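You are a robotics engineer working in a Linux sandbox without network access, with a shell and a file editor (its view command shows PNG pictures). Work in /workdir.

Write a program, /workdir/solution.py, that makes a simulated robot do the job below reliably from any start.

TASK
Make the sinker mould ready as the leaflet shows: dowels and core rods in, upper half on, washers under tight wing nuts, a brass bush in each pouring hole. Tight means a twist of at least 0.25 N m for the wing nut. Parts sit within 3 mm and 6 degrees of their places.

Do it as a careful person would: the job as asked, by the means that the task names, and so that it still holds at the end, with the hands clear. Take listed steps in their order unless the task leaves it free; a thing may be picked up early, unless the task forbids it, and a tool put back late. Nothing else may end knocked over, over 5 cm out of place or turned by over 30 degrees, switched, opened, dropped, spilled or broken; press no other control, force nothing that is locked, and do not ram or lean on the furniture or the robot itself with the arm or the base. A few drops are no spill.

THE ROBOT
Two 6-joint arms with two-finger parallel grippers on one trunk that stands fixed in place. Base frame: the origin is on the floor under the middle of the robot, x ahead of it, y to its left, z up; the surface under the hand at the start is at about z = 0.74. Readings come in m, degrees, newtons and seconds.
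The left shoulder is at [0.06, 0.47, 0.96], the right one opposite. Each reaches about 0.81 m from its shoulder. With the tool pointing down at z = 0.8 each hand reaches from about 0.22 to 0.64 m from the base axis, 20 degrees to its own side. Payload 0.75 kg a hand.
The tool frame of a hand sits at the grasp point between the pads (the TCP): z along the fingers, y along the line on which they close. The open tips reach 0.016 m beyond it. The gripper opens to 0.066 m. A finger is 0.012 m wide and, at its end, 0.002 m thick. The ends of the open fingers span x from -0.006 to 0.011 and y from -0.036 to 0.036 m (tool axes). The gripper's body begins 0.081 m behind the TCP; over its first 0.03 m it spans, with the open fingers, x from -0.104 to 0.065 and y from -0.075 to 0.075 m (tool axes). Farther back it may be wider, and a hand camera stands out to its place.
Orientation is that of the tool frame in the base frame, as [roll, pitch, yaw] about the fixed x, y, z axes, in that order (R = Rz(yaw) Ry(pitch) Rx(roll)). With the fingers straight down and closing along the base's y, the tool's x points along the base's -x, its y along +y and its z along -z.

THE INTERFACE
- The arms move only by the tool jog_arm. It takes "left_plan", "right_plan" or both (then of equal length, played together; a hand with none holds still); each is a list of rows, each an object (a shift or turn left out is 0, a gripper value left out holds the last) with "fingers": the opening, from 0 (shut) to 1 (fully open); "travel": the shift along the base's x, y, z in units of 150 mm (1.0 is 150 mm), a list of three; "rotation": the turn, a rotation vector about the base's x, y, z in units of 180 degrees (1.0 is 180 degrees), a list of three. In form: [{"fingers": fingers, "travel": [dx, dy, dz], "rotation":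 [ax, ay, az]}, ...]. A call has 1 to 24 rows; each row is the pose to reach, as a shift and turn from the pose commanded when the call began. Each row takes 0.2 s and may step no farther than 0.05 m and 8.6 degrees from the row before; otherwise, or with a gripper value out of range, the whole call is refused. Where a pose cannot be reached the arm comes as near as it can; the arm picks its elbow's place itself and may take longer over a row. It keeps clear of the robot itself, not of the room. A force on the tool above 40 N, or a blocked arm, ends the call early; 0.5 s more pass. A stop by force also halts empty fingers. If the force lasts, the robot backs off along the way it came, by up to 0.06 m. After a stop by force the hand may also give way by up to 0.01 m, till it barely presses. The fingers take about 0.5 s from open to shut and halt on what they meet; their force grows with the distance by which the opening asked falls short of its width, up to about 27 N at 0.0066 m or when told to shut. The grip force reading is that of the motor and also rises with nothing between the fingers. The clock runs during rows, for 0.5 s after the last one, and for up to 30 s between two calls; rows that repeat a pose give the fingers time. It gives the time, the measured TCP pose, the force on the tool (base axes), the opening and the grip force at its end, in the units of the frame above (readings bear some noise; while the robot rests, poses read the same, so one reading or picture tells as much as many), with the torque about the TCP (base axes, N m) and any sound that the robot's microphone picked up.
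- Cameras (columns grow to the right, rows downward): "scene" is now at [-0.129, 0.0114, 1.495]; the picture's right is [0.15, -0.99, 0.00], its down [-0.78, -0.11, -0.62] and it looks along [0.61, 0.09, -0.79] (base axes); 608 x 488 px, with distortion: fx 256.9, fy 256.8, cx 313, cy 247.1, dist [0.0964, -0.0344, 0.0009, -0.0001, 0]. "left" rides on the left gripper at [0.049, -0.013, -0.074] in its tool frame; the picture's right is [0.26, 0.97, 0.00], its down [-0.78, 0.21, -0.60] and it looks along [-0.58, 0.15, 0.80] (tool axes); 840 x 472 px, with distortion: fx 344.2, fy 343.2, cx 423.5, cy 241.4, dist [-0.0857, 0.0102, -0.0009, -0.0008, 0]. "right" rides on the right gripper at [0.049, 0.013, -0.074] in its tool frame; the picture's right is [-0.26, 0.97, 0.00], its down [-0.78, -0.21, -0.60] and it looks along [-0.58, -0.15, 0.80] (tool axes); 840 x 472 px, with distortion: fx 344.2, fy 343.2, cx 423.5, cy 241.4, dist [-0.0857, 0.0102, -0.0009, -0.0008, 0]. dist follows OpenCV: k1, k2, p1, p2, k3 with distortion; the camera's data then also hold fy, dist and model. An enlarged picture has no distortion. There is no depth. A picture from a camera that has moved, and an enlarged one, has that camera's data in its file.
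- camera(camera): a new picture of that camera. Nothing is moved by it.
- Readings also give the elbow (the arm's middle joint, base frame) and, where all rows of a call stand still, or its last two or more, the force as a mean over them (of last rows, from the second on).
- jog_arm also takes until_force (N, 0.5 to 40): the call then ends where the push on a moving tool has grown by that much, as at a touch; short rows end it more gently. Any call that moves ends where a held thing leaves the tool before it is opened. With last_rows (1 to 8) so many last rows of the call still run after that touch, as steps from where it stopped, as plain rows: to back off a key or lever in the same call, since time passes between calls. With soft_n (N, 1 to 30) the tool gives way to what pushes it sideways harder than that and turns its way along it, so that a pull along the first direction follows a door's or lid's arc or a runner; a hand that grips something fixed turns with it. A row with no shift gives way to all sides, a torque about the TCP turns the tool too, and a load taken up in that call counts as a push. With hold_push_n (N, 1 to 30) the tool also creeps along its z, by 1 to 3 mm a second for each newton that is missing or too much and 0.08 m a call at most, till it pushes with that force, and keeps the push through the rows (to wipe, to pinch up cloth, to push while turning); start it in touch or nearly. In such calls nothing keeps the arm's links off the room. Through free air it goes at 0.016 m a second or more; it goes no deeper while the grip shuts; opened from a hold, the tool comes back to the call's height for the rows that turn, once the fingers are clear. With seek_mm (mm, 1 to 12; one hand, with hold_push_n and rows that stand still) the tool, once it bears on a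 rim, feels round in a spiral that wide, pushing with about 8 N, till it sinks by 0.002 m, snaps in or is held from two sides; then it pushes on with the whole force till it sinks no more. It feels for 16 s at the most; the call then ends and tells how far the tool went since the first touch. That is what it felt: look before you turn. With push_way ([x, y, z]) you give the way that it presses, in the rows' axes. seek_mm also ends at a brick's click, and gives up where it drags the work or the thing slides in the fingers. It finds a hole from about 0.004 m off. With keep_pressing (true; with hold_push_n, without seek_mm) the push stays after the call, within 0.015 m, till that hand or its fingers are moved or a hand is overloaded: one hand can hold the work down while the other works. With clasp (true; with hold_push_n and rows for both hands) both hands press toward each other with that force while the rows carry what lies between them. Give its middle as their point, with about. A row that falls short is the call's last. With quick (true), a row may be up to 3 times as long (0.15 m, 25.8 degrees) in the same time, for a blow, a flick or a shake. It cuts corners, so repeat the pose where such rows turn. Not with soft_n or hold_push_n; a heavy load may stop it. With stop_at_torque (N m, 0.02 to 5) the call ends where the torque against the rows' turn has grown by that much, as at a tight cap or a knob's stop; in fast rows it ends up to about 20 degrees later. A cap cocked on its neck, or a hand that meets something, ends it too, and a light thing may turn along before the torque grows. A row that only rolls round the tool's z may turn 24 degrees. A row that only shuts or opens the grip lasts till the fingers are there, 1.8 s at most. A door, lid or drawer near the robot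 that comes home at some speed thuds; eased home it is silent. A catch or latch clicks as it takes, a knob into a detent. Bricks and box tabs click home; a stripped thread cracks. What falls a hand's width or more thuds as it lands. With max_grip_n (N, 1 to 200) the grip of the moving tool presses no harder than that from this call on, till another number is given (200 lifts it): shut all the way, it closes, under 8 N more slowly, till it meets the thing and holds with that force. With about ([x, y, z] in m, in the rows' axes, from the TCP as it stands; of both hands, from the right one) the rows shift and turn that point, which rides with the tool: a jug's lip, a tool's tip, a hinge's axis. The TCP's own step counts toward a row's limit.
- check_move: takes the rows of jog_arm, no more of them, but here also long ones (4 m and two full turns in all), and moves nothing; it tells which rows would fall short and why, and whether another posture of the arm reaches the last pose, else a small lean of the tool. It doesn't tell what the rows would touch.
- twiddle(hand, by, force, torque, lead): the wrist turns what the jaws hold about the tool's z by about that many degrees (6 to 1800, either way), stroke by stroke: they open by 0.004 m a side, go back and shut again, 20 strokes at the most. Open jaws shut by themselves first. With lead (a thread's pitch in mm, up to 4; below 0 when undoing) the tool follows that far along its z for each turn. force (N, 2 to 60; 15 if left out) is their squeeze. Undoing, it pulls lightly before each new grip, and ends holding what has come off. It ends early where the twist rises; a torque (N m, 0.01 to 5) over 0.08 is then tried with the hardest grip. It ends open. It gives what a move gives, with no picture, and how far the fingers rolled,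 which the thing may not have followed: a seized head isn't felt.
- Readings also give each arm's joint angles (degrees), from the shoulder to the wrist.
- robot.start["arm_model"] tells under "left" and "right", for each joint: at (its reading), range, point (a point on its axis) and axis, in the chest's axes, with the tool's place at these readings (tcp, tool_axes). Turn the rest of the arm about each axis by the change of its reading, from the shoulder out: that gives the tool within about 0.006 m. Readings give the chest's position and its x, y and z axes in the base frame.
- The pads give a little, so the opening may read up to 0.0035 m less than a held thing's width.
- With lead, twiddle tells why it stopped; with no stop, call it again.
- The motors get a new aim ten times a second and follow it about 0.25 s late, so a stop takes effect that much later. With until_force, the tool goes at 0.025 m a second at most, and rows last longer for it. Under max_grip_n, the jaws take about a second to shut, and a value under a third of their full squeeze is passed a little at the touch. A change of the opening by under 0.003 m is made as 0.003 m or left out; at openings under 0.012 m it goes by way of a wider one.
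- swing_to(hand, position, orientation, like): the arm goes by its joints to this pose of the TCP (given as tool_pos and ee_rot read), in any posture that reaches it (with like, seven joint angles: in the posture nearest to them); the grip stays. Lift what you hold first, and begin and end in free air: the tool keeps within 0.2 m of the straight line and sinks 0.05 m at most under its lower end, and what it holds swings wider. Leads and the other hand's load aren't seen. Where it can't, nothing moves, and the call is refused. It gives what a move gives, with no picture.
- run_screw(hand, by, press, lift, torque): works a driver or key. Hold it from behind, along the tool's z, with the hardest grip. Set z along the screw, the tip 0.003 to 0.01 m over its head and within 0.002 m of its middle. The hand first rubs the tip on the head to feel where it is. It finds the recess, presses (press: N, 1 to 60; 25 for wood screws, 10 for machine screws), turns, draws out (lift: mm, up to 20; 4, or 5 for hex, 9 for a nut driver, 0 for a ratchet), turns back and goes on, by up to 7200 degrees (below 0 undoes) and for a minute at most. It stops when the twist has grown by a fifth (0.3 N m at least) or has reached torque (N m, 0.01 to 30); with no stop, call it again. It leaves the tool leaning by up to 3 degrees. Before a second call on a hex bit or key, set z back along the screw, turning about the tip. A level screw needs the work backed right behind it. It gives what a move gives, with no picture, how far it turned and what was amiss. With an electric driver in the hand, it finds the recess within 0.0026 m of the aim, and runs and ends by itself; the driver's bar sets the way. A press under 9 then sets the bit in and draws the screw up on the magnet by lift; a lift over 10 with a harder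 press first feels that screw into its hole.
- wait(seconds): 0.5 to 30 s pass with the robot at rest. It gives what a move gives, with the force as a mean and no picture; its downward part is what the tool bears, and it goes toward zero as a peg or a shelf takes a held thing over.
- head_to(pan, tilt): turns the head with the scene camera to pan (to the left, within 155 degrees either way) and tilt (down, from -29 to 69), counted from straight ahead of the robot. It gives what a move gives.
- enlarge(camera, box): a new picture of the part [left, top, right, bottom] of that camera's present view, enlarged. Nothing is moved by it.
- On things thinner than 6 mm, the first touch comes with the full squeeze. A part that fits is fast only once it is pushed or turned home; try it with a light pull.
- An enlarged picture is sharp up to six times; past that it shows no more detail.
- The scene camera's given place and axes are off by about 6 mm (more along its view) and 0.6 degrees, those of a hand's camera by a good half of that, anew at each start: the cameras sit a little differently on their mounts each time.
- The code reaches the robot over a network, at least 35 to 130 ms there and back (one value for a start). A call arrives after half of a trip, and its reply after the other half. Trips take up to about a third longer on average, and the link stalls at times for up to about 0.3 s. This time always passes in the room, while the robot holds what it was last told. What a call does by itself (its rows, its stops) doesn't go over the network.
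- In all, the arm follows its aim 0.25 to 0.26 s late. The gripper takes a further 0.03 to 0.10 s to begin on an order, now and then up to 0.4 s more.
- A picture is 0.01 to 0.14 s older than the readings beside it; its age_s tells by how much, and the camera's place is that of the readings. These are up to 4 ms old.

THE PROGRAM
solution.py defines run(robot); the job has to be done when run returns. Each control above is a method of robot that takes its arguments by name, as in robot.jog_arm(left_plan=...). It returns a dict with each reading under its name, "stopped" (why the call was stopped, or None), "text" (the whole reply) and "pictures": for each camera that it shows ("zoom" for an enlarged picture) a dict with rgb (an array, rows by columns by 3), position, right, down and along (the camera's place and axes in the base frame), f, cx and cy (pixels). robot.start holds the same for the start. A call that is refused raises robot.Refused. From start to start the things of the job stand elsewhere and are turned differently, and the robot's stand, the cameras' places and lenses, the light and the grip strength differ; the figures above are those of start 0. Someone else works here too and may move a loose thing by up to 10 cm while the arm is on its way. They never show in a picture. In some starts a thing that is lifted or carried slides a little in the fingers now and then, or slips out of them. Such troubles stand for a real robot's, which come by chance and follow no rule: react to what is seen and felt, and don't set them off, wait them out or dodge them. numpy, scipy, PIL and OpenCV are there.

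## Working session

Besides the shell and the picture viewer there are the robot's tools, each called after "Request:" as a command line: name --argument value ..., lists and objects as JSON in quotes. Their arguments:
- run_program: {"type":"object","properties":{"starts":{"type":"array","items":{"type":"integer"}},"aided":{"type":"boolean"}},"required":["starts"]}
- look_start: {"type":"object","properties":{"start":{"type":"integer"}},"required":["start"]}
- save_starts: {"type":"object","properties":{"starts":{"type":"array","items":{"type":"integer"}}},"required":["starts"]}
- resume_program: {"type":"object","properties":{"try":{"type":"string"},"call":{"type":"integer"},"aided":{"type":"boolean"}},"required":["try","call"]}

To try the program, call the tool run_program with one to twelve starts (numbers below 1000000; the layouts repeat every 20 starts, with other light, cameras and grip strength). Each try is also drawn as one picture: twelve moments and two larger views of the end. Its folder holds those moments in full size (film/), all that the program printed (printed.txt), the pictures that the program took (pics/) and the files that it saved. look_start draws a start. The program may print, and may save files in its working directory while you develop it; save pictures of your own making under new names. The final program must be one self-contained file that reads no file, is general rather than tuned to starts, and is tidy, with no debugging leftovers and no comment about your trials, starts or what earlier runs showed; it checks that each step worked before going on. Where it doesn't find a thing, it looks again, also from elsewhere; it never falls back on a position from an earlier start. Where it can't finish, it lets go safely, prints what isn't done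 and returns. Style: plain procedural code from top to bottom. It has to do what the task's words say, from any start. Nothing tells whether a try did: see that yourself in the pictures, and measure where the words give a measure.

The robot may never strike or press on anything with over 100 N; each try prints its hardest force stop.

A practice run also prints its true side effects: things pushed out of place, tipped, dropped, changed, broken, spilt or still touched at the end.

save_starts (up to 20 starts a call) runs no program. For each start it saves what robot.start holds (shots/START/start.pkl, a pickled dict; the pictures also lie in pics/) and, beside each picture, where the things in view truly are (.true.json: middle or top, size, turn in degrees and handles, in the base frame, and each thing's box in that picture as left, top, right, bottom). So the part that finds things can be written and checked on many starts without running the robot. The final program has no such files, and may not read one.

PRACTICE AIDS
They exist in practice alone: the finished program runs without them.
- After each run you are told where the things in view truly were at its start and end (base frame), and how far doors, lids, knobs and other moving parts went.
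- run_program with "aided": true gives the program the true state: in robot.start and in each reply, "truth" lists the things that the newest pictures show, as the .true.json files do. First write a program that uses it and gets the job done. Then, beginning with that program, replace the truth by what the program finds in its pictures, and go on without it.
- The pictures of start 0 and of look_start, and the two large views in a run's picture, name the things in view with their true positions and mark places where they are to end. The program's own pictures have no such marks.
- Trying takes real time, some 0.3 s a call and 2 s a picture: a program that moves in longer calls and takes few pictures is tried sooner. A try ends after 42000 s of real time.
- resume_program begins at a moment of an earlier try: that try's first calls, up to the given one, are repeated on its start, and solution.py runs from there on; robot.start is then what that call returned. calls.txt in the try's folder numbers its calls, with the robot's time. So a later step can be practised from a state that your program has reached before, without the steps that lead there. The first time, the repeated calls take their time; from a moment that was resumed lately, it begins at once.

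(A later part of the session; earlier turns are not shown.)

```bash
cd /workdir; cat src/p1_geom.py src/p2_forms.py src/p3_arm.py
```

```text
"""Makes the sinker mould ready.

Everything on the bench is a wire model that is laid on the edges in the pictures. One Kalman filter holds
the places of the things together with the errors of the cameras and of the arms' readings. Each part is
taken to its seat by the cheapest chain of grips, and is set down on the way where it has to be turned up
or passed to the other hand.
"""
from itertools import product

import cv2
import numpy as np
from scipy.spatial.transform import Rotation

MM = 0.001
DEG = np.pi / 180
TABLE = 0.74
EX, EY, EZ = np.eye(3)
HANDS = ("left", "right")


class Record:
    """Named values."""

    def __init__(self, **values):
        vars(self).update(values)


class Trouble(Exception):
    """A step did not go as it should."""


# ---------------------------------------------------------------- poses

def unit(v):
    return v / np.maximum(np.linalg.norm(v, axis=-1, keepdims=True), 1e-12)


def turn(vector):
    return cv2.Rodrigues(np.asarray(vector, float))[0]


def turn_of(R):
    return Rotation.from_matrix(R).as_rotvec()


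def pose(p=(0, 0, 0), R=np.eye(3)):
    T = np.eye(4)
    T[:3, :3], T[:3, 3] = R, p
    return T


def spin(axis, angle):
    """Poses turned by one angle or many about the x (0), y (1) or z (2) axis."""
    T = np.zeros(np.shape(angle) + (4, 4))
    i, j = (axis + 1) % 3, (axis + 2) % 3
    T[..., i, i] = T[..., j, j] = np.cos(angle)
    T[..., j, i], T[..., i, j] = np.sin(angle), -np.sin(angle)
    T[..., axis, axis] = T[..., 3, 3] = 1
    return T


def inverse(T):
    return pose(-T[:3, :3].T @ T[:3, 3], T[:3, :3].T)


def apply(T, points):
    return np.asarray(points) @ T[:3, :3].T + T[:3, 3]


def nudge(T, d):
    """T shifted by d[:3] and turned about its own origin by d[3:], both in the outer axes."""
    return pose(T[:3, 3] + d[:3], turn(d[3:]) @ T[:3, :3])


def gap(A, B):
    """The nudge that takes B to A."""
    return np.r_[A[:3, 3] - B[:3, 3], turn_of(A[:3, :3] @ B[:3, :3].T)]


def lever(start, end):
    """Restates a nudge about the point start as one about the point end."""
    M = np.eye(6)
    M[:3, 3:] = np.cross(np.eye(3), end - start).T
    return M


def both(R):
    """Restates a nudge given in the axes R in the outer axes."""
    return np.kron(np.eye(2), R)


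def raised(T, height):
    return pose(EZ * height) @ T


def yaw_of(T):
    return np.arctan2(T[1, 0], T[0, 0])


def angle_between(a, b):
    return np.arccos(np.clip(a @ b, -1, 1))


def doubt(shift, angle):
    """The covariance of a nudge from its deviations in millimetres and degrees, one for all axes or one each."""
    return np.diag(np.r_[np.ones(3) * shift * MM, np.ones(3) * angle * DEG] ** 2)


# ---------------------------------------------------------------- wire models (millimetres)

def loft(lo, hi, smooth=False, trust=(1, 1, 1), colour=None):
    """A convex solid between two polygons; trust weighs its lower, side and upper edges."""
    lo, hi = np.array(lo, float) * MM, np.array(hi, float) * MM
    middle = (lo + hi).mean(0) / 2
    lo2, hi2 = np.roll(lo, -1, 0), np.roll(hi, -1, 0)
    normals = np.vstack([np.cross(hi2 - lo, hi - lo2), np.cross(lo, lo2).sum(0), np.cross(hi, hi2).sum(0)])
    anchors = np.vstack([(lo + lo2 + hi + hi2) / 4, lo.mean(0), hi.mean(0)])
    normals = unit(normals) * np.sign((normals * (anchors - middle)).sum(1, keepdims=True))
    edges = []
    for i in range(len(lo)):
        edges += [(lo[i], lo2[i], normals[i], normals[-2], True, trust[0]),
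                  (lo[i], hi[i], normals[i], normals[(i - 1) % len(lo)], not smooth, trust[1]),
                  (hi[i], hi2[i], normals[i], normals[-1], True, trust[2])]
    corners = np.vstack([lo, hi])
    return dict(edges=edges, corners=corners, normals=normals, offsets=(normals * anchors).sum(1), colour=colour,
                middle=middle, radius=np.linalg.norm(corners - middle, axis=1).max())


def box(x0, x1, y0, y1, z0, z1, trust=(1, 1, 1), colour=None):
    plan = [(x0, y0), (x1, y0), (x1, y1), (x0, y1)]
    return loft([(x, y, z0) for x, y in plan], [(x, y, z1) for x, y in plan], False, trust, colour)


def oval(x, y, z, rx, ry=None, count=24):
    a = np.arange(count) * 2 * np.pi / count
    grow = 2 / (1 + np.cos(np.pi / count))
    return np.c_[x + grow * rx * np.cos(a), y + grow * (ry or rx) * np.sin(a), np.full(count, z)]


def round_bar(x, y, z0, z1, r0, r1=None, trust=(1, 1, 1), colour=None):
    return loft(oval(x, y, z0, r0), oval(x, y, z1, r1 or r0), True, trust, colour)


def mark(points, normal=EZ, trust=1, closed=True):
    """A line drawn on a face, such as the rim of a hole."""
    points = np.array(points, float) * MM
    ends = zip(points, np.roll(points, -1, 0) if closed else points[1:])
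    return dict(edges=[(a, b, normal, normal, True, trust) for a, b in ends])


def shape(step, *pieces):
    """The pieces' solids, and their edges as points about step millimetres apart."""
    rows = []
    for piece in pieces:
        for a, b, n1, n2, sharp, trust in piece["edges"]:
            length = np.linalg.norm(b - a)
            count = int(length / (step * MM) + 0.63) or 1
            rows += [(a + (b - a) * (i + 0.5) / count, (b - a) / length, n1, n2, sharp, piece.get("rounding", 0) * MM,
                      trust * min(1, length / count / (step * MM)) ** 0.5) for i in range(count) if trust]
    names = ("point", "tangent", "n1", "n2", "sharp", "rounding", "trust")
    form = Record(**{name: np.array(column) for name, column in zip(names, zip(*rows))})
    form.solids = [piece for piece in pieces if "corners" in piece]
    form.corners = np.vstack([solid["corners"] for solid in form.solids])
    form.middle = (form.corners.min(0) + form.corners.max(0)) / 2
    form.radius = np.linalg.norm(form.corners - form.middle, axis=1).max()
    return form


# The mould base has its origin under the middle of its plate, x along the row of cavities and the ledge at -y.
BLOCK_Y, PLATE_TOP, BLOCK_TOP, UPPER_TOP, STUD_TOP = 18, 9.7, 32, 48, 60
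STUD_X, DOWEL_X, DOWEL_Y = (-106, 106), (-89, 89), 15
CAVITY_X = (-68, -34, 0, 34, 68)
BOARD_TOP = 12


def base_pieces():
    y, z = BLOCK_Y, BLOCK_TOP
    pieces = [box(-130, 130, -55, 55, 0, PLATE_TOP, (0.05, 0.3, 0.5), "dark"),
              box(-84, 84, -45, y - 26, PLATE_TOP, 25, (0.1, 0.3, 0.3), "dark"),
              box(-120, 120, y - 26, y + 26, PLATE_TOP, z, (0.3, 1, 1), "grey"),
              box(-84, 84, -45, -41.5, 25, 28, (0, 0.3, 0.3))]
    for i, x in enumerate(CAVITY_X):
        pieces.append(mark(oval(x, y, z, 6.5 + 0.74 * i, 9.7 + 1.1 * i), trust=0.7))
        pieces += [mark([(x + s, y + t * 16, z), (x + s, y + t * 25, z)], trust=0.5, closed=False)
                   for s in (-2.15, 2.15) for t in (-1, 1)]
    pieces += [round_bar(x, y, z, STUD_TOP - 0.5, 3.9, trust=(0.3, 0.7, 0.3)) for x in STUD_X]
    pieces += [mark(oval(x, y + DOWEL_Y, z, 5.1)) for x in DOWEL_X]
    pieces += [mark([(x, y - 26, 11), (x, y - 26, z - 1)], -EY, closed=False) for x in (-112, -100)]
    return pieces


def upper_pieces(y, z):
    """The upper half with its middle at y and z."""
    holes = [(x, y, 5.2) for x in CAVITY_X] + [(x, y, 4.7) for x in STUD_X] + [(x, y + DOWEL_Y, 5.3) for x in DOWEL_X]
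    return [box(-120, 120, y - 26, y + 26, z - 8, z + 8, (0.3, 1, 1)),
            box(-120, 120, y - 26, y + 26, z + 7, z + 8, (0, 0, 0), "grey"),
            box(-112, -100, y - 25.9, y - 17, z + 7, z + 8.05, (0, 0, 1), "red"),
            *[mark(oval(*middle, z + 8, r)) for *middle, r in holes]]


def nut_board_form():
    return shape(6, box(-130, 130, -110, 110, 0, BOARD_TOP, (0, 0.3, 1), "wood"),
                 box(-45, 45, -25, 1, BOARD_TOP, 22, (0.2, 0.5, 0.7)),
                 *[mark(oval(x, -12, 22, 5.6), trust=1.5) for x in (-25, 25)],
                 *[round_bar(x, -65, BOARD_TOP, 16.6, 2.6, trust=(0, 0.3, 0.3)) for x in (30, 90)],
                 *[round_bar(x, -65, BOARD_TOP, top, r, trust=(0, 0, 0)) for x in (-30, -90) for top, r in ((19, 7), (23, 2.6))])


def rod_board_form():
    return shape(6, box(-130, 130, -110, 110, 0, BOARD_TOP, (0, 0.3, 1), "wood"),
                 box(-115, 115, 52, 78, BOARD_TOP, 22, (0.2, 0.5, 0.7)),
                 box(-115, 115, -15, -9, BOARD_TOP, 16.5, (0.1, 0.3, 0.3)),
                 *[mark(oval(46 * i, 65, 22, 5.6), trust=1.5) for i in range(-2, 3)])


def nut_form():
    wing = np.array([(7.5, 0, -8.5), (18.2, 0, -0.4), (19.1, 0, 5.3), (17.3, 0, 9.2), (11.7, 0, 9.5), (6.7, 0, 0.6)])
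    return shape(1.3, round_bar(0, 0, -10, -0.6, 7.8, colour="grey"),
                 *[loft(wing * [s, 1, 1] - 1.8 * EY, wing * [s, 1, 1] + 1.8 * EY, colour="grey") for s in (-1, 1)],
                 mark(oval(0, 0, -10, 4.55), -EZ, 0.7), mark(oval(0, 0, -0.6, 4.55), EZ, 0.7))


def finger_form(side):
    """One finger in the tool's axes with the jaws shut; only its tip is true enough to be fitted."""
    mirror = np.array([1, side, 1])
    tip = np.array([(-1.75, 0, 16.7), (8.1, 0, 16.7), (8.1, 1.7, 16.7), (-1.75, 1.7, 16.7)]) * mirror
    waist = np.array([(-9.75, 2.2, -6.3), (12.85, 2.4, -6.3), (12.7, 11.7, -6.3), (-9.75, 11.7, -6.3)]) * mirror
    root = 2 * waist - tip
    heel = np.array([(-27, 7, -60), (21, 7, -60), (21, 38, -60), (-27, 38, -60)]) * mirror
    knuckle = [oval(8, -48, y, 18, count=12)[:, [0, 2, 1]] * mirror for y in (6, 28)]
    return shape(0.9, loft(waist, tip, True, (0, 1, 1)),
                 *[loft(*ends, trust=(0, 0, 0)) for ends in ((root, waist), (heel, root), knuckle)])


# A small part has its origin in its middle and z along its axis: up when it is seated, for a rod toward its tip.
FORMS = {
    "base": shape(4, *base_pieces()), "upper": shape(4, *upper_pieces(0, 0)),
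    "mould": shape(4, *base_pieces(), *upper_pieces(BLOCK_Y, UPPER_TOP - 8)),
    "nut board": nut_board_form(), "rod board": rod_board_form(), "nut": nut_form(),
    "dowel": shape(1.5, round_bar(0, 0, -13, 13, 4.9, trust=(0.3, 1, 0.3), colour="dark"),
                   *[round_bar(0, 0, 13 * end, 15 * end, 4.9, 3.5, (0, 1, 0.8), "dark") for end in (-1, 1)]),
    "washer": shape(1.5, round_bar(0, 0, -2, 2, 10.9, colour="dark"),
                    mark(oval(0, 0, 2, 4.5), EZ, 0.5), mark(oval(0, 0, -2, 4.5), -EZ, 0.5)),
    "rod": shape(2.5, dict(box(-6.5, 6.5, -6.5, 6.5, -44, -14, colour="orange"), rounding=1.15),
                 round_bar(0, 0, -14, 44, 2, trust=(0.3, 1, 0.7), colour="dark")),
    "bush": shape(2, round_bar(0, 0, -3.4, 11.2, 10.8, colour="brass"),
                  round_bar(0, 0, -11, -3.4, 4.5, trust=(1, 1, 0.3), colour="brass"),
                  mark(oval(0, 0, 11.2, 9.35), EZ), mark(oval(0, 0, -11, 2.5), -EZ)),
    "finger -": finger_form(-1), "finger +": finger_form(1),
    "gripper": shape(50, box(-115, 66, -22, 22, -130, -72), box(-25, 30, -80, 80, -130, -70),
                     box(-45, 45, -45, 45, -260, -100)),
}
# The base is called the mould once the upper half is on it.
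BOARDS = ("nut board", "rod board")
FITTINGS = ("base", *BOARDS, "mould")
LARGE = FITTINGS + ("upper",)
ROUND = ("bush", "dowel", "washer")
PARTS = dict(dowel=2, rod=5, upper=1, washer=2, nut=2, bush=5)

# Where the parts belong, in the axes of the base.
SEATS = {"dowel": [pose(MM * np.array([x, BLOCK_Y + DOWEL_Y, BLOCK_TOP])) for x in DOWEL_X],
         "rod": [pose(MM * np.array([x, 4.5, BLOCK_TOP])) @ spin(0, -np.pi / 2) for x in CAVITY_X],
         "upper": [pose(MM * np.array([0, BLOCK_Y, UPPER_TOP - 8]))],
         "washer": [pose(MM * np.array([x, BLOCK_Y, UPPER_TOP + 2])) for x in STUD_X],
         "nut": [pose(MM * np.array([x, BLOCK_Y, UPPER_TOP + 14])) for x in STUD_X],
         "bush": [pose(MM * np.array([x, BLOCK_Y, UPPER_TOP + 3.4])) for x in CAVITY_X]}

# ---------------------------------------------------------------- the arms

SHOULDER = {"left": np.array([0.06, 0.47, 0.96]), "right": np.array([0.06, -0.47, 0.96])}
UPPER_ARM, FOREARM, WRIST_TO_TCP = np.array([0.06, 0, 0.3]), 0.3, 0.2
JOINT_AXES = (2, 1, 1, 0, 1, 0)
JOINT_LOW, JOINT_HIGH = np.array([[-100, -70, 20, -130, 10, -174], [100, 70, 165, 130, 124, 174]]) * DEG
LONGEST_REACH, LADEN_REACH = 0.599, 0.57
STIFFNESS = np.array([43, 265, 227, 10, 37, 10.4])
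FRICTION_LAG = np.array([0.11, 1.1, 0.45, 0.1, 0.25, 0.15]) * DEG
DOWN = spin(1, np.pi)


def chain(hand, q):
    """The tool's pose, and a point on the axis and the axis of each joint, at the joint angles q."""
    links = (SHOULDER[hand], 0 * EX, UPPER_ARM, FOREARM * EX, 0 * EX, 0 * EX)
    T, points, axes = np.eye(4), [], []
    for link, axis, angle in zip(links, JOINT_AXES, q - [0, 0, np.pi / 2, 0, 0, 0]):
        T = T @ pose(link) @ spin(axis, angle)
        points.append(T[:3, 3])
        axes.append(T[:3, axis])
    return T @ pose(WRIST_TO_TCP * EX) @ spin(1, np.pi / 2), np.array(points), np.array(axes)


def joints_for(hand, T):
    """The joint angles for one tool pose or many, and how far the wrist then is from the shoulder."""
    wrist = T[..., :3, 3] - WRIST_TO_TCP * T[..., :3, 2] - SHOULDER[hand]
    reach = np.linalg.norm(wrist, axis=-1)
    upper, crook = np.linalg.norm(UPPER_ARM), np.arctan2(UPPER_ARM[0], UPPER_ARM[2])
    waist = np.arctan2(wrist[..., 1], wrist[..., 0])
    shoulder = (np.arctan2(np.hypot(wrist[..., 0], wrist[..., 1]), wrist[..., 2]) - crook
                - np.arccos(np.clip((upper ** 2 + reach ** 2 - FOREARM ** 2) / (2 * upper * reach), -1, 1)))
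    elbow = np.pi + crook - np.arccos(np.clip((upper ** 2 + FOREARM ** 2 - reach ** 2) / (2 * upper * FOREARM), -1, 1))
    M = spin(1, np.pi / 2 - shoulder - elbow) @ spin(2, -waist) @ T @ spin(1, -np.pi / 2)
    return np.stack([waist, shoulder, elbow, np.arctan2(M[..., 1, 0], -M[..., 2, 0]),
                     np.arccos(np.clip(M[..., 0, 0], -1, 1)), np.arctan2(M[..., 0, 1], M[..., 0, 2])], -1), reach


def yielding(hand, q, load, pull=(0, 0, 0)):
    """How far the joints give way under the arm's weight, a load (kg) and a pull (N) that the tool exerts."""
    T, points, axes = chain(hand, q)
    torque = np.zeros(6)
    for place, count, force in ((points[2], 2, 16.6 * EZ), (points[3], 3, 4.9 * EZ),
                                (T[:3, 3], 6, (0.7 + 9.8 * load) * EZ + pull)):
        torque[:count] += (axes[:count] * np.cross(place - points[:count], force)).sum(1)
    return torque / STIFFNESS


# The filter's state: the scene camera's error, then for each arm the errors of its joints' zeros, of its stand,
# what is left over near its present posture and the error of its camera's mount, then a nudge for each thing.
SCENE = slice(0, 6)
ZEROS, STAND, LOCAL, MOUNT = ({hand: slice(6 + 24 * i + 6 * k, 12 + 24 * i + 6 * k) for i, hand in enumerate(HANDS)}
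                              for k in range(4))
FIRST_THING = 54
LOCAL_DOUBT = doubt(0.45, 0.13)


def stand_of(job, hand):
    return nudge(pose(SHOULDER[hand]), job.error[STAND[hand]]) @ pose(-SHOULDER[hand])


def tool_of(job, hand, q=None):
    """Where the tool truly is when the joints read q, or now."""
    q = job.arms[hand].q if q is None else q
    return nudge(stand_of(job, hand) @ chain(hand, q + job.error[ZEROS[hand]])[0], job.error[LOCAL[hand]])


def readings_for(job, hand, T):
    """What the joints read with the tool truly at one pose or many, and the wrist's reach."""
    local = job.error[LOCAL[hand]]
    T = np.array(T)
    T[..., :3, :3] = turn(-local[3:]) @ T[..., :3, :3]
    T[..., :3, 3] -= local[:3]
    q, reach = joints_for(hand, inverse(stand_of(job, hand)) @ T)
    return (q - job.error[ZEROS[hand]] + np.pi) % (2 * np.pi) - np.pi, reach


def solve(job, hand, T):
    q, reach = readings_for(job, hand, T)
    if np.any(reach > LONGEST_REACH) or np.any(q < JOINT_LOW) or np.any(q > JOINT_HIGH):
        raise Trouble(f"out of the {hand} hand's reach")
    return q


def tool_sway(job, hand, point):
    """How errors of the state nudge the tool, about point."""
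    T, points, axes = chain(hand, job.arms[hand].q + job.error[ZEROS[hand]])
    M = np.zeros((6, len(job.P)))
    M[:, ZEROS[hand]] = np.vstack([np.cross(axes, point - points).T, axes.T])
    M[:, STAND[hand]] = lever(SHOULDER[hand], point)
    M[:, LOCAL[hand]] = lever(T[:3, 3], point)
    return M


def loosen(job, hand, keep):
    """Forgets all but the share keep of what is known about the arm's error near its last posture."""
    part = LOCAL[hand]
    job.error[part] *= keep
    job.P[part] *= keep
    job.P[:, part] *= keep
    job.P[part, part] += (1 - keep ** 2) * LOCAL_DOUBT


def note_posture(job, hand, T):
    arm = job.arms[hand]
    moved = gap(T, arm.read)
    loosen(job, hand, np.exp(-np.linalg.norm(moved[:3]) / 0.25 - np.linalg.norm(moved[3:]) / 1.5))
    arm.read, arm.q = T, joints_for(hand, T)[0]


def read_pose(reply, hand):
    return pose(reply[hand + "_tool_pos"], Rotation.from_euler("xyz", reply[hand + "_ee_rot"], degrees=True).as_matrix())


def note_readings(job, reply):
    for hand, arm in job.arms.items():
        note_posture(job, hand, read_pose(reply, hand))
        arm.opening, arm.force = reply[hand + "_opening"], np.array(reply[hand + "_wrist_force"])
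        arm.torque = -arm.read[:3, 2] @ reply[hand + "_moment"]
```

```bash
cd /workdir; cat src/p6_plan.py
```

```text
# ---------------------------------------------------------------- room and grips

CELL, MAP_CORNER, MAP_SIZE = 2 * MM, np.array([0.1, -0.8]), np.array([400, 826])
MAP_POINTS = np.stack(np.meshgrid(*[np.arange(n) * CELL for n in MAP_SIZE], indexing="ij"), -1) + MAP_CORNER
FULL_OPENING = 66 * MM
PLAYS = np.array([10, 7, 4.5]) * MM
LEEWAY = 3 * MM
TIP = np.array([3.1, 0, 16.7]) * MM
WORKING_REACH = 0.592
# The upper front edge of the robot's own plinth, as x and z.
PLINTH_CORNER = np.array([0.168, 0.822])
SET_DOWN_COST = 5


def cells_of(points):
    x, y = (np.clip(((points[..., i] - MAP_CORNER[i]) / CELL + 0.5).astype(int), 0, MAP_SIZE[i] - 1) for i in (0, 1))
    return x * MAP_SIZE[1] + y


def disc(radius):
    return cv2.getStructuringElement(cv2.MORPH_ELLIPSE, (2 * radius + 1, 2 * radius + 1))


def front_edge(job, view):
    """How far ahead the bench begins."""
    aim_view(job, view)
    rows = MAP_POINTS[55:200, 160:640:8]
    green = sample(colours_of(job, view), project(view, np.dstack([rows, 0 * rows[..., 0] + TABLE]))[0].round()) == BENCH
    return rows[np.argmax(green.mean(1) > 0.4), 0, 0]


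def chart_clutter(job, view):
    """Maps the height of whatever large stands on the bench and is no part of the job, taken to be as deep as high."""
    colours = colours_of(job, view)
    foreign = ((colours == WOOD) | (colours > DIM)).astype(np.uint8)
    for thing in known(job):
        blank(view, foreign, FORMS[thing.kind], place_of(job, thing), 0)
    foreign = cv2.morphologyEx(cv2.morphologyEx(foreign, cv2.MORPH_CLOSE, disc(1)), cv2.MORPH_OPEN, disc(12))
    points = MAP_POINTS[::2, ::2]
    covered, heights = points[..., 0] > job.front + 0.01, np.full(points.shape[:2], TABLE, np.float32)
    for level in np.arange(0, 0.7, 0.014):
        covered &= sample(foreign, project(view, np.dstack([points, 0 * heights + TABLE + level]))[0].round()) > 0
        heights += covered * 0.55 * 0.014
    heights = cv2.morphologyEx(heights, cv2.MORPH_CLOSE, np.ones((1, 21)))
    job.clutter = cv2.resize(heights, tuple(MAP_SIZE[::-1]), interpolation=cv2.INTER_NEAREST)
    job.clutter[MAP_POINTS[..., 0] < job.front] = TABLE - 2 * MM


def relief(job, things):
    """The height of the clutter and of the given things over each cell."""
    heights = job.clutter.copy()
    for thing in things:
        for solid in FORMS[thing.kind].solids:
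            corners = apply(thing.T, solid["corners"])[:, :2] - MAP_CORNER
            window = tuple(slice(max(0, int(a / CELL)), int(b / CELL) + 2) for a, b in zip(corners.min(0), corners.max(0)))
            normals = solid["normals"] @ thing.T[:3, :3].T
            room = solid["offsets"] + normals @ thing.T[:3, 3] - MAP_POINTS[window] @ normals[:, :2].T
            room += 0.6 * MM * np.linalg.norm(normals[:, :2], axis=1)
            up = normals[:, 2] > -1e-6
            top = (room[..., up] / np.maximum(normals[up, 2], 1e-6)).min(-1)
            bottom = (room[..., ~up] / normals[~up, 2]).max(-1)
            heights[window] = np.maximum(heights[window], np.where(top > bottom, top, 0))
    return heights


def room_of(job, *besides):
    """The relief of all that is not held, as it is and widened for finger tips, fingers and the gripper's body."""
    heights = relief(job, [thing for thing in known(job) if not thing.hand and thing not in besides])
    return Record(plain=heights, **{name: cv2.dilate(heights, disc(radius)).ravel()
                                    for name, radius in (("tips", 1), ("fingers", 2), ("body", 5))})


def hand_points(opening):
    """Points on the finger tips, on the rest of the fingers and on the gripper's body, in the tool's axes."""
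    def slices(levels, count):
        return np.array([(x, side * (opening / MM / 2 + y), z) for z in levels for side in (-1, 1)
                         for x in np.linspace(-1.75 - 0.38 * (16.7 - z), 8.1 + 0.26 * (16.7 - z), count)
                         for y in (0.1 * (16.7 - z), 1.7 + 0.41 * (16.7 - z))]) * MM

    body = [(x, y, z) for x, z in ((-17, -72), (19, -72), (-25, -100), (30, -100)) for y in range(-78, 79, 26)]
    body += [(x, y, z) for x, z in ((55, -71), (66, -82), (36, -85), (-104, -95), (-114, -120), (-84, -105), (-40, -87))
             for y in (-21, 0, 21)]
    body += [(x, y, -190) for x in (-40, 40) for y in (-40, 40)]
    return slices((16.7, 12, 7, 1), 3), slices((-6, -15, -25, -36, -48), 4), np.array(body) * MM


def headroom(heights, T, points):
    """How far the lowest of some points, carried by each of the poses T, stays over a relief."""
    moved = points.astype(np.float32) @ T[:, :3, :3].astype(np.float32).transpose(0, 2, 1) + T[:, None, :3, 3].astype(np.float32)
    return (moved[..., 2] - heights[cells_of(moved)]).min(1)


def tip_room(heights, T, width, play):
    """How far the finger tips stay over a relief while they shut on a part from play beyond its width."""
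    return headroom(heights, T, np.vstack([hand_points(width + play)[0], hand_points(width)[0]]))


def crowding(room, T, width):
    """What it costs to grip something of this width at the poses T; infinite where the hand has no room."""
    _, fingers, body = hand_points(width + PLAYS[0])
    space = headroom(room.body, T, body) / MM
    cost = np.where(space < 3, np.inf, np.maximum(12 - space, 0) / 4.5)
    free = np.flatnonzero(cost < np.inf)
    T = T[free]
    edge = np.vstack([hand_points(width + play)[0][:12] for play in (0, PLAYS[-1])])
    space = headroom(room.fingers, T, fingers) / MM
    cost[free] += np.where((space < -2) | (headroom(room.plain.ravel(), T, edge) < -LEEWAY), np.inf, np.maximum(3 - space, 0))
    for heights, play, weight in ((room.tips, PLAYS[-1], 4), (room.tips, PLAYS[0], 1.5), (room.body, PLAYS[0], 0.4)):
        cost[free] += weight * np.clip((MM - tip_room(heights, T, width, play)) / (6 * MM), 0, 1)
    return cost


def plinth_room(T):
    """How much room the gripper has at the poses T before the robot takes it to meet its own plinth."""
    body = T[:, :3] @ np.array([(-0.006, 0, -0.073, 1), (-0.032, 0, -0.104, 1)]).T
    return np.linalg.norm(np.maximum(body[:, ::2] - PLINTH_CORNER[:, None], 0), axis=1).min(1) - 0.095


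def strain(job, hand, T):
    """What the arm's posture costs with the tool at the poses T; infinite where it is out of reach."""
    q, reach = readings_for(job, hand, T)
    spare = np.minimum(q - JOINT_LOW, JOINT_HIGH - q)
    cost = (np.maximum(reach - 0.54, 0) / 0.035) ** 2 + (np.maximum(reach - 0.574, 0) / 0.01) ** 2
    cost += (np.arccos(np.clip(-T[:, 2, 2], -1, 1)) / (32 * DEG)) ** 2 + (T[:, 2, 1] / 0.2) ** 2
    cost += (np.maximum(35 * DEG - spare[:, 4], 0) / (20 * DEG)) ** 2 + 0.1 * np.abs(q[:, 5])
    return np.where((plinth_room(T) > 0) & (reach < WORKING_REACH) & (spare > 6 * DEG).all(1), cost, np.inf)


def pose_over(job, point, distance, opening, anew=False):
    """The hand and pose, pointing at a point from a distance, that are easiest to get to or that see it anew."""
    poses = np.array([pose(point) @ spin(2, yaw * DEG) @ spin(1, lean * DEG) @ DOWN @ pose(-distance * EZ)
                      for yaw in range(0, 360, 15) for lean in range(-30, 41, 10)])
    ways = np.array([np.abs(readings_for(job, hand, poses)[0] - job.arms[hand].q).max(1) for hand in HANDS])
    cost = np.array([strain(job, hand, poses) for hand in HANDS]) + 3 * crowding(room_of(job), poses, opening)
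    cost += 2 * np.abs(ways - job.dice.uniform(1.2, 2.6)) if anew else 0.5 * ways
    side, best = np.unravel_index(cost.argmin(), cost.shape)
    return HANDS[side] if cost.min() < np.inf else None, poses[best]


def make_grip(T, width, bite, seats=False, roll=24):
    """A pinch of the origin of T, with the tips bite millimetres past it and the jaws up to roll degrees off level."""
    return Record(T=T @ DOWN @ pose(bite * MM * EZ - TIP), width=width * MM, seats=seats, roll=roll * DEG)


def grips_across(height, heading, width, bite, widest=180, seats=True):
    """Grips at a height on a part's axis that lean from it by up to widest degrees."""
    return [make_grip(pose(height * MM * EZ) @ spin(2, heading * DEG) @ spin(1, lean * DEG), width, bite, seats)
            for lean in range(-widest, widest + (widest < 180), 5)]


def grips_along(height, width, bite, headings=(0,), roll=24):
    """Grips of a part by its ends."""
    return [make_grip(pose(height * MM * EZ) @ spin(2, heading * DEG) @ spin(0, side * DEG), width, bite, roll=roll)
            for heading in headings for side in (-90, 90)]


HUB_GRIP = make_grip(pose(np.array([-1.6, 0, -5.3]) * MM), 15.3, 1.5, seats=True)
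GRIPS = {"dowel": (grips_across(9, 0, 9.7, 1.5) + grips_along(0, 30, 2.5)
                   + grips_across(-1, 0, 9.7, 1.5, seats=False)[::3] + grips_across(-9, 0, 9.7, 1.5, seats=False)[::3]),
         "rod": grips_across(-27, 0, 12.8, 2.5) + grips_across(-4, 0, 3.8, 2, seats=False)[::2],
         "bush": grips_across(4, 0, 21.6, 2.5) + grips_along(0, 22.2, 3),
         "washer": grips_across(0, 0, 21.8, 0.7, 35),
         "upper": grips_across(2.5, 0, 52, 1.5, 30) + grips_across(2.5, 180, 52, 1.5, 30),
         "nut": ([HUB_GRIP] + grips_across(-5.3, 0, 15.3, 1.5, 35, seats=False)
                 + grips_along(-5.3, 9.4, 0.5, range(-30, 31, 15), roll=65))}
# The turns about its axis that leave a part as it was.
ALIKE = {kind: spin(2, np.arange(0, 360, step) * DEG)
         for kind, step in dict(dowel=10, bush=10, washer=10, rod=90, nut=180, upper=360).items()}
# A rod that lies rolled a little may be pinched askew, and either end of a dowel may become its top.
ASKEW = dict(ALIKE, rod=(ALIKE["rod"][:, None] @ spin(2, np.array([0, -10, 10, -20, 20]) * DEG)).reshape(-1, 4, 4),
             dowel=np.vstack([ALIKE["dowel"], ALIKE["dowel"] @ spin(0, np.pi)]))


def grip_costs(job, room, places, turns, grips):
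    """For each place of a part, each hand and each grip: the cost at the best of some turns, and that turn."""
    parts = np.reshape(places, (-1, 1, 4, 4)) @ turns
    costs = np.full((len(places), 2, len(grips), len(turns)), np.inf)
    for g, grip in enumerate(grips):
        upward = parts[:, :, 2, :3] @ grip.T[:3, :3]
        place, turned = np.nonzero((upward[..., 2] < -np.cos(max(grip.roll, 58 * DEG)))
                                   & (np.abs(upward[..., 1]) < np.sin(grip.roll)))
        T = parts[place, turned] @ grip.T
        cost = np.array([strain(job, hand, T) for hand in HANDS])
        some = np.flatnonzero(cost.min(0) < np.inf)
        if len(some):
            cost[:, some] += crowding(room, T[some], grip.width)
        costs[place, :, g, turned] = cost.T
    return costs.min(-1), costs.argmin(-1)


def parking_places(job, room, kind, barred, tilts):
    """Poses with one of some tilts in which a part can be set down on flat free ground, clear of the barred cells."""
    form, places, dice = FORMS[kind], [], job.dice
    high = cv2.dilate(room.plain + barred, disc(5)).ravel()
    low = cv2.erode(room.plain, disc(2)).ravel()
    levels = TABLE + MM * np.array([0, PLATE_TOP, BOARD_TOP] + [UPPER_TOP] * (kind == "washer"))
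    spots = MAP_POINTS[::5, ::5].reshape(-1, 2)
    far = np.array([np.linalg.norm(spots - SHOULDER[hand][:2], axis=1) for hand in HANDS])
    spots = spots[np.argsort(far.max(0) + dice.uniform(0, 0.25, len(spots)) + (far.min(0) > 0.6) + (spots[:, 0] < job.front + 0.04))]
    for tilt in tilts:
        yaws = [0] if kind in ROUND and tilt[2, 2] == 1 else np.arange(0, 360, 30)
        for yaw in yaws:
            T = spin(2, yaw * DEG) @ tilt
            steps = [np.linspace(a, b, int((b - a) / (6 * MM)) + 2) for a, b in zip(form.corners.min(0), form.corners.max(0))]
            foot = np.unique(apply(T, np.stack(np.meshgrid(*steps), -1).reshape(-1, 3))[:, :2].round(4), axis=0)
            cells = cells_of(spots[:1500, None] + foot)
            floor = low[cells].min(1)
            flat = np.flatnonzero((high[cells].max(1) < floor + MM) & (np.abs(floor[:, None] - levels).min(1) < MM))
            flat = np.r_[flat[:12], dice.permutation(flat[12:])[:12]] if len(yaws) > 1 else flat[:400:3]
            places += [pose([*spots[i], floor[i] - apply(T, form.corners)[:, 2].min()]) @ T for i in flat]
    return places


def tipping_places(job):
    """Poses on the mould from which a nut falls upright, and those it falls into.

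    A nut on its side can only be held by its end faces, and the hand has to roll far to raise it: that takes a high place.
    """
    upright = [job.base.T @ pose(np.array([x, BLOCK_Y, UPPER_TOP + 10]) * MM) @ spin(2, yaw * DEG)
               for x in (-51, -17, 17, 51) for yaw in range(0, 360, 15)]
    edge = pose(np.array([0, -7.75, -10]) * MM)
    ways = (edge @ spin(0, 30 * DEG) @ inverse(edge), np.eye(4))
    return ([T @ way @ spin(2, turned * DEG) for T in upright for turned in range(-30, 31, 15)] for way in ways)


def plan_route(job, kind, seats, barred=0, tilts=None):
    """The places on the way of a part, what is left to do from each, and what each grip costs from then on.

    Without seats, the way ends at any parking place.
    """
    room = room_of(job, *[thing for thing in loose(job, kind) if seats and lies_on_mould(job, thing) and kind != "nut"])
    tilts = tilts or [spin(0, rest * DEG) for rest in dict(rod=(90,), upper=(0,), washer=(0,)).get(kind, (0, 90))]
    places = seats + parking_places(job, room, kind, barred, tilts)
    put = grip_costs(job, room, places, ALIKE[kind], GRIPS[kind])[0]
    put[:len(seats), :, [not grip.seats for grip in GRIPS[kind]]] = np.inf
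    rests, take = places, put
    if kind == "nut" and seats:
        tipped, fallen = tipping_places(job)
        put = np.vstack([put, grip_costs(job, room, tipped, ALIKE[kind], GRIPS[kind])[0]])
        take = np.vstack([take, grip_costs(job, room, fallen, ALIKE[kind], GRIPS[kind])[0]])
        places, rests = places + tipped, rests + fallen
    left = np.where(np.arange(len(places)) < (len(seats) or len(places)), 0, np.inf)
    for _ in range(5):
        onward = (put + left[:, None, None]).min(0, initial=np.inf)
        left = np.minimum(left, (take + onward).min((1, 2)) + SET_DOWN_COST)
    return Record(places=places, rests=rests, seats=len(seats), left=left, onward=onward)


def best_move(job, thing, route):
    """The hand and grip with which a part is best picked up for a route; the more often it was tried, the more by chance."""
    costs, turns = grip_costs(job, room_of(job, thing), [thing.T], ASKEW[thing.kind], GRIPS[thing.kind])
    total = costs[0] + route.onward + max(thing.tries - 2, 0) * job.dice.uniform(0, 1, route.onward.shape)
    at = np.unravel_index(total.argmin(), total.shape)
    return Record(thing=thing, cost=total[at], effort=costs[0][at], hand=HANDS[at[0]], grip=GRIPS[thing.kind][at[1]],
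                  turn=ASKEW[thing.kind][turns[0][at]])


def best_slide(job, thing):
    """The shift along the ground that takes a part to where it has the best grip."""
    room, points = room_of(job, thing), apply(thing.T, FORMS[thing.kind].point)
    shifts = np.array([spin(2, angle)[:3, 0] * length for angle in np.arange(16) * np.pi / 8 for length in (0.02, 0.035, 0.05)])
    way = points + np.linspace(0.2, 1, 5)[:, None, None, None] * shifts[:, None]
    blocked = (room.plain.ravel()[cells_of(way)] > way[..., 2] + 2 * MM).mean((0, 2))
    costs = grip_costs(job, room, [pose(shift) @ thing.T for shift in shifts], ASKEW[thing.kind], GRIPS[thing.kind])[0]
    costs = np.minimum(costs.min((1, 2)), 20) + 300 * blocked + 40 * np.linalg.norm(shifts, axis=1)
    costs += 100 * (way[-1, ..., 0].min(-1) < job.front + 0.02) + job.dice.uniform(0, thing.tries, len(costs))
    return shifts[costs.argmin()]


def best_place(job, hand, route):
    """Where on its route a part is best put, as it now sits in the hand: the place's index and the part's turn."""
    thing, grip, side = job.arms[hand].held, job.arms[hand].grip, HANDS.index(hand)
    held = Record(T=inverse(thing.T), width=grip.width, roll=grip.roll)
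    room = room_of(job)
    for drop in (0, 3 * MM, 6 * MM):
        costs, turns = grip_costs(job, room, [raised(T, drop) for T in route.places], ALIKE[thing.kind], [held])
        total = costs[:, side, 0] + route.left
        total[:route.seats] += -SET_DOWN_COST / 2 if grip.seats else np.inf
        if total.min(initial=np.inf) < np.inf:
            return total.argmin(), ALIKE[thing.kind][turns[total.argmin(), side, 0]]
    raise Trouble(f"no way to put the {thing.kind} down")


# ---------------------------------------------------------------- bringing the mould within reach

DRAG_X = 103 * MM
TRAIL = 0.27
EASY_REACH = 0.555
# A corner of the base may stand out so far over the bench's edge before a foot goes over it.
MOST_OVERHANG = 20 * MM


def state_of(T):
    """The base's x, y and yaw."""
    return np.r_[T[:2, 3], yaw_of(T)]


def base_poses(states):
    T = spin(2, states[..., 2])
    T[..., :2, 3], T[..., 2, 3] = states[..., :2], TABLE
    return T


def on_base(states, x, y):
    """Where a point of the base (metres) lies in some states."""
    c, s = np.cos(states[..., 2]), np.sin(states[..., 2])
    return np.stack([states[..., 0] + c * x - s * y, states[..., 1] + s * x + c * y], -1)


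def shortfall(hand, states, seat, axis=None):
    """How far an upright hand falls short of a seat; if it may lean along one axis of the base only, counted along that."""
    to = on_base(states, *seat[:2, 3]) - SHOULDER[hand][:2]
    if axis is None:
        return np.maximum(np.linalg.norm(to, axis=-1) - EASY_REACH, 0)
    to = np.abs(on_base(states * [0, 0, -1], to[..., 0], to[..., 1]))
    room = EASY_REACH ** 2 - to[..., 1 - axis] ** 2
    return np.maximum(to[..., axis] - np.sign(room) * np.sqrt(np.abs(room)), 0)


def awkwardness(job, states):
    """How hard the mould is to work on: above all, a hand has to stand upright over each stud."""
    cost = sum((np.minimum(*(shortfall(hand, states, seat) for hand in HANDS)) / 0.01) ** 2 for seat in SEATS["nut"])
    cost += (np.maximum(job.front - plate_outline(states)[..., 0].min(-1), 0) / 0.015) ** 2
    for kind, axis, most in (("dowel", None, 4), ("rod", 1, 4), ("upper", 0, 12), ("bush", None, 4)):
        hand = HANDS[int(sum(thing.T[1, 3] for thing in loose(job, kind)) < 0)]
        cost += sum(np.minimum((shortfall(hand, states, seat, axis) / 0.1) ** 2, 1) * most for seat in SEATS[kind]) / 2
    return cost


def drag_grips(end):
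    """Tool poses in the base's axes with the fingers on the sides of its block, at one of its ends."""
    return np.array([pose([end * DRAG_X, BLOCK_Y * MM, (17 + abs(roll) / 6) * MM]) @ spin(0, roll * DEG)
                     @ spin(1, lean * DEG) @ spin(2, flip) @ DOWN @ pose(-TIP)
                     for roll in (0, -11, 11) for lean in range(-40, 41, 10) for flip in (0, np.pi)])


def plate_outline(states):
    x, y = np.linspace(-0.13, 0.13, 14), np.linspace(-0.055, 0.055, 7)
    return on_base(states[..., None, :], np.r_[x, x, 0 * y - 0.13, 0 * y + 0.13], np.r_[0 * x - 0.055, 0 * x + 0.055, y, y])


def free_distance(heights):
    return cv2.distanceTransform((heights < TABLE + MM).astype(np.uint8), cv2.DIST_L2, 3).ravel() * CELL


def pulled(state, end, shifts):
    """The states that the base passes through when one end is led along each of some shifts, in centimetre steps."""
    held, yaw, trace = on_base(state, end * DRAG_X, BLOCK_Y * MM), np.full(len(shifts), state[2]), []
    for step in range(1, 17):
        yaw = yaw + end * (np.cos(yaw) * shifts[:, 1] - np.sin(yaw) * shifts[:, 0]) / TRAIL
        trace.append(np.c_[on_base(np.c_[held + step * shifts, yaw], -end * DRAG_X, -BLOCK_Y * MM), yaw])
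    return np.array(trace)


def stroke_costs(job, state, end, grip, ways):
    """What each centimetre costs that an end is led along some ways: the fingers slip on a lengthwise or a rolled pull."""
    cost = 0.02 + 0.15 * (ways @ spin(2, state[2])[:2, 0]) ** 4 + 0.6 * (abs(grip[1, 2]) > 0.1)
    for there, same, way in job.vain:
        if same == end and np.linalg.norm((there - state) / [0.02, 0.02, 0.15]) < 1:
            cost += 3 * (ways @ way > 0.7)
    return cost


def plan_drags(job):
    """The strokes that bring the base, drawn like a trailer by one end or the other, to a better place."""
    fixed = free_distance(relief(job, known(job, *BOARDS)))
    movable, room = free_distance(relief(job, loose(job))), room_of(job)
    start = state_of(job.base.T)
    least = min(7 * MM, fixed[cells_of(plate_outline(start))].min())
    nearest = min(job.front - MOST_OVERHANG, plate_outline(start)[:, 0].min() - MM)
    ways = spin(2, np.arange(24) * np.pi / 12)[:, :2, 0]
    grips = {end: drag_grips(end) for end in (-1, 1)}
    beam, best = [(0, start, [])], (awkwardness(job, start), [])
    for depth in range(8):
        ahead = []
        for (spent, state, strokes), end, hand in product(beam, grips, HANDS):
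            tools = base_poses(state) @ grips[end]
            effort = strain(job, hand, tools) + 60 * np.abs(tools[:, 2, 1])
            effort += 0 if depth else crowding(room, tools, FULL_OPENING - PLAYS[-1])
            if effort.min() == np.inf:
                continue
            grip, trace = grips[end][effort.argmin()], pulled(state, end, 0.01 * ways)
            rim = plate_outline(trace)
            barred = (fixed[cells_of(rim)].min(-1) < least) | (rim[..., 0].min(-1) < nearest)
            barred |= strain(job, hand, base_poses(trace.reshape(-1, 3)) @ grip).reshape(barred.shape) == np.inf
            cost = stroke_costs(job, state, end, grip, ways) + 0.4 * (movable[cells_of(rim)].min(-1) < least)
            cost = np.cumsum(np.where(barred, np.inf, cost), 0) + spent + 0.8 + 0.15 * effort.min()
            ahead += [(cost[step, i], trace[step, i], strokes, hand, end, grip, trace[:step + 1, i])
                      for step, i in np.argwhere(cost < np.inf) if step]
        if not ahead:
            break
        states = np.array([way[1] for way in ahead])
        worth = np.array([way[0] for way in ahead]) + awkwardness(job, states)
        order = np.argsort(worth)
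        order = order[np.sort(np.unique(np.round(states[order] / [0.02, 0.02, 0.12]), axis=0, return_index=True)[1])]
        beam = [(spent, state, strokes + [Record(hand=hand, end=end, grip=grip, states=trace)])
                for spent, state, strokes, hand, end, grip, trace in (ahead[i] for i in order[:60])]
        best = min(best, (worth[order[0]], beam[0][2]), key=lambda way: way[0])
    return best[1]


def swept_cells(strokes):
    """A map of where the base passes."""
    cells = np.zeros(MAP_SIZE, np.uint8)
    for stroke in strokes:
        for rim in plate_outline(stroke.states):
            paint(cells, (rim - MAP_CORNER)[:, ::-1] / CELL, 1)
    return cells
```

```bash
cd /workdir; cat src/p7_move.py
```

```text
# ---------------------------------------------------------------- moving

PARKED = {hand: pose([0.25, SHOULDER[hand][1], 1.05]) @ DOWN for hand in HANDS}


def take_reply(job, hand, reply):
    arm = job.arms[hand]
    note_readings(job, reply)
    if reply["stopped"] or "out of reach" in reply["text"]:
        arm.aim, arm.astray = arm.q, True
        raise Trouble(f"the {hand} arm stopped: {reply['stopped'] or 'out of reach'}")


def send(job, hand, aims, opening=None, **options):
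    """Commands the joint angles in aims one after the other, slowly under a load."""
    arm = job.arms[hand]
    start, poses, longest = chain(hand, arm.aim)[0], [], (0.011, 0.04) if arm.load else (0.04, 0.146)
    for a, b in zip([arm.aim] + aims, aims):
        count = 1
        while True:
            path = [chain(hand, a + (b - a) * i / count)[0] for i in range(count + 1)]
            steps = np.array([gap(*pair) for pair in zip(path[1:], path)])
            excess = (np.linalg.norm(steps.reshape(-1, 2, 3), axis=2) / longest).max()
            if excess <= 1:
                break
            count = int(count * excess) + 1
        poses += path[1:]
    grip = {}
    if opening is not None:
        arm.asked = min(opening, FULL_OPENING)
        grip["fingers"] = arm.asked / FULL_OPENING
    while poses:
        steps = [gap(T, start) for T in poses[:20]]
        rows = [dict(travel=list(d[:3] / 0.15), rotation=list(d[3:] / np.pi), **grip) for d in steps]
        take_reply(job, hand, job.robot.jog_arm(**{hand + "_plan": rows}, **options))
        start, poses = poses[len(steps) - 1], poses[20:]
    arm.aim = aims[-1]


def swing(job, hand, aim):
    """Commands joint angles directly, after which the commanded pose is known for sure."""
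    arm, T = job.arms[hand], chain(hand, aim)[0]
    angles = Rotation.from_matrix(T[:3, :3]).as_euler("xyz", degrees=True)
    like = np.insert(aim / DEG * ([1] * 6 if hand == "right" else [-1, 1, 1, -1, 1, -1]), 2, 0)
    for _ in range(3):
        reply = job.robot.swing_to(hand=hand, position=list(T[:3, 3]), orientation=list(angles), like=list(like))
        if arm.held or "left the tool" not in (reply["stopped"] or ""):
            break
    take_reply(job, hand, reply)
    arm.aim, arm.astray = aim, False


def aim_for(arm, hand, q, last):
    """The command under which the joints come from the readings last to rest at q, for all their sag and friction."""
    arm.way = np.where(np.abs(q - last) > 0.02 * DEG, np.sign(q - last), arm.way)
    return q + yielding(hand, q, arm.load) + arm.way * FRICTION_LAG


def follow(job, hand, path, rest=0, **options):
    """Goes through a list of joint readings; a joint that turns back has its slack taken up first."""
    arm = job.arms[hand]
    before = arm.way
    aims = [aim_for(arm, hand, path[0], arm.q)]
    if (arm.way != before)[1:3].any():
        aims.insert(0, arm.q + yielding(hand, arm.q, arm.load) + 0.7 * arm.way * FRICTION_LAG)
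    aims += [aim_for(arm, hand, q, last) for q, last in zip(path[1:], path)]
    send(job, hand, aims + aims[-1:] * rest, **options)


def creep(job, hand, T, point=TIP):
    """Makes a short move that brings a point of the tool exactly to its place.

    The shoulder sticks too much for that, so it stays as it is and the tool leans a little instead;
    less so with the upper half, which jams on its dowels unless it is level.
    """
    arm, q = job.arms[hand], solve(job, hand, T)
    stay = arm.q[1] - q[1]
    if abs(stay) < (0.6 if arm.load else 2) * DEG:
        tool, points, axes = chain(hand, q)
        effect = np.vstack([np.cross(axes, apply(tool, point) - points).T / 0.01, axes.T])
        q += np.insert(np.linalg.lstsq(np.delete(effect, 1, 1), -stay * effect[:, 1], rcond=None)[0], 1, stay)
        arm.way[1] = 0
    swing(job, hand, aim_for(arm, hand, q, arm.q))


def line_to(job, hand, T, pace):
    """The joint readings along the straight way to T, about pace apart and kept within the joints' range."""
    start = tool_of(job, hand)
    d = gap(T, start)
    count = int(max(np.linalg.norm(d[:3]) / pace, np.linalg.norm(d[3:]) / (6 * DEG))) + 1
    path = readings_for(job, hand, [nudge(start, d * (i + 1) / count) for i in range(count)])[0]
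    return list(np.clip(np.unwrap([job.arms[hand].q, *path], axis=0)[1:], JOINT_LOW, JOINT_HIGH))


def glide(job, hand, T, pace=10 * MM, rest=1):
    solve(job, hand, T)
    follow(job, hand, line_to(job, hand, T, pace), rest)


def set_jaws(job, hand, opening):
    send(job, hand, [job.arms[hand].aim], opening)


def is_rolled(T):
    return abs(T[2, 1]) > 0.6


def lifted(job, hand, T, height):
    """T raised along the fingers' faces, and drawn toward the shoulder as far as the reach demands; a load shortens that."""
    most = LONGEST_REACH - 2 * MM
    if job.arms[hand].load:
        most = np.clip(readings_for(job, hand, T)[1] + 8 * MM, LADEN_REACH, most)
    T = pose(height * (EZ if is_rolled(T) else unit(EZ - T[2, 1] * T[:3, 1]))) @ T
    excess = readings_for(job, hand, T)[1] - most
    return pose(max(excess, 0) * unit(SHOULDER[hand] - apply(T, -WRIST_TO_TCP * EZ))) @ T


def lift(job, hand, height, pace=10 * MM):
    """Draws a hand up from where it is, as well as its joints allow."""
    follow(job, hand, line_to(job, hand, lifted(job, hand, tool_of(job, hand), height), pace), rest=1)


def route_to(job, hand, q):
    """Joint readings that lead to q, over whatever stands in the way."""
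    arm, heights = job.arms[hand], room_of(job).body
    points = np.vstack(hand_points(FULL_OPENING) + hand_points(0)[:1])
    if arm.held:
        points = np.vstack([points, apply(arm.held.T, FORMS[arm.held.kind].point[::5])])
    ends, routes = [tool_of(job, hand), tool_of(job, hand, q)], []
    for floor in TABLE + np.array([0, 0.07, 0.1, 0.13, 0.17, 0.22, 0.3]):
        rises = [max(0, floor - apply(T, points)[:, 2].min()) for T in ends]
        corners = [readings_for(job, hand, lifted(job, hand, T, rise))[0] for T, rise in zip(ends, rises)]
        corners = [arm.q] + [np.clip(corner, JOINT_LOW, JOINT_HIGH) for corner in corners] + [q]
        poses = np.array([tool_of(job, hand, a + (b - a) * share) for a, b, count in zip(corners, corners[1:], (4, 30, 4))
                          for share in np.linspace(0, 1, count)])
        space, wanted = headroom(heights, poses, points), 0.022
        for T, there in zip(ends, space[[0, -1]]):
            away = np.linalg.norm((poses - T)[:, :2] @ np.array([[0.05, 0], [0, 0.05], [0, 0], [1, 1]]), axis=1).max(-1)
            wanted = np.minimum(wanted, there - 3 * MM + 0.5 * away)
        routes.append((min(0, (space - wanted).min(), plinth_room(poses).min() + 5 * MM), corners[1:]))
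        if routes[-1][0] == 0:
            break
    return max(routes, key=lambda way: way[0])[1]


def regain(job, hand):
    """After a stop, lifts the hand and gives it a known command again."""
    arm = job.arms[hand]
    if arm.astray:
        arm.way = np.zeros(6)
        lift(job, hand, np.clip(TABLE + 0.2 - tool_of(job, hand)[2, 3], 0.001, 0.09))
        swing(job, hand, aim_for(arm, hand, arm.q, arm.q))


def go(job, hand, q, opening=None):
    regain(job, hand)
    arm, path = job.arms[hand], []
    for corner in route_to(job, hand, q):
        if np.abs(corner - (path[-1] if path else arm.q)).max() > 0.3 * DEG:
            path.append(corner)
    arm.parked = False
    follow(job, hand, path or [q], rest=1, opening=opening)


def park(job, hand):
    if not job.arms[hand].parked:
        go(job, hand, joints_for(hand, PARKED[hand])[0])
        job.arms[hand].parked = True


def travel(job, hand, T, opening=None):
    """Takes a hand to a pose in free air, with the other one out of the way."""
    q = solve(job, hand, T)
    park(job, HANDS[1 - HANDS.index(hand)])
    go(job, hand, q, opening)
```

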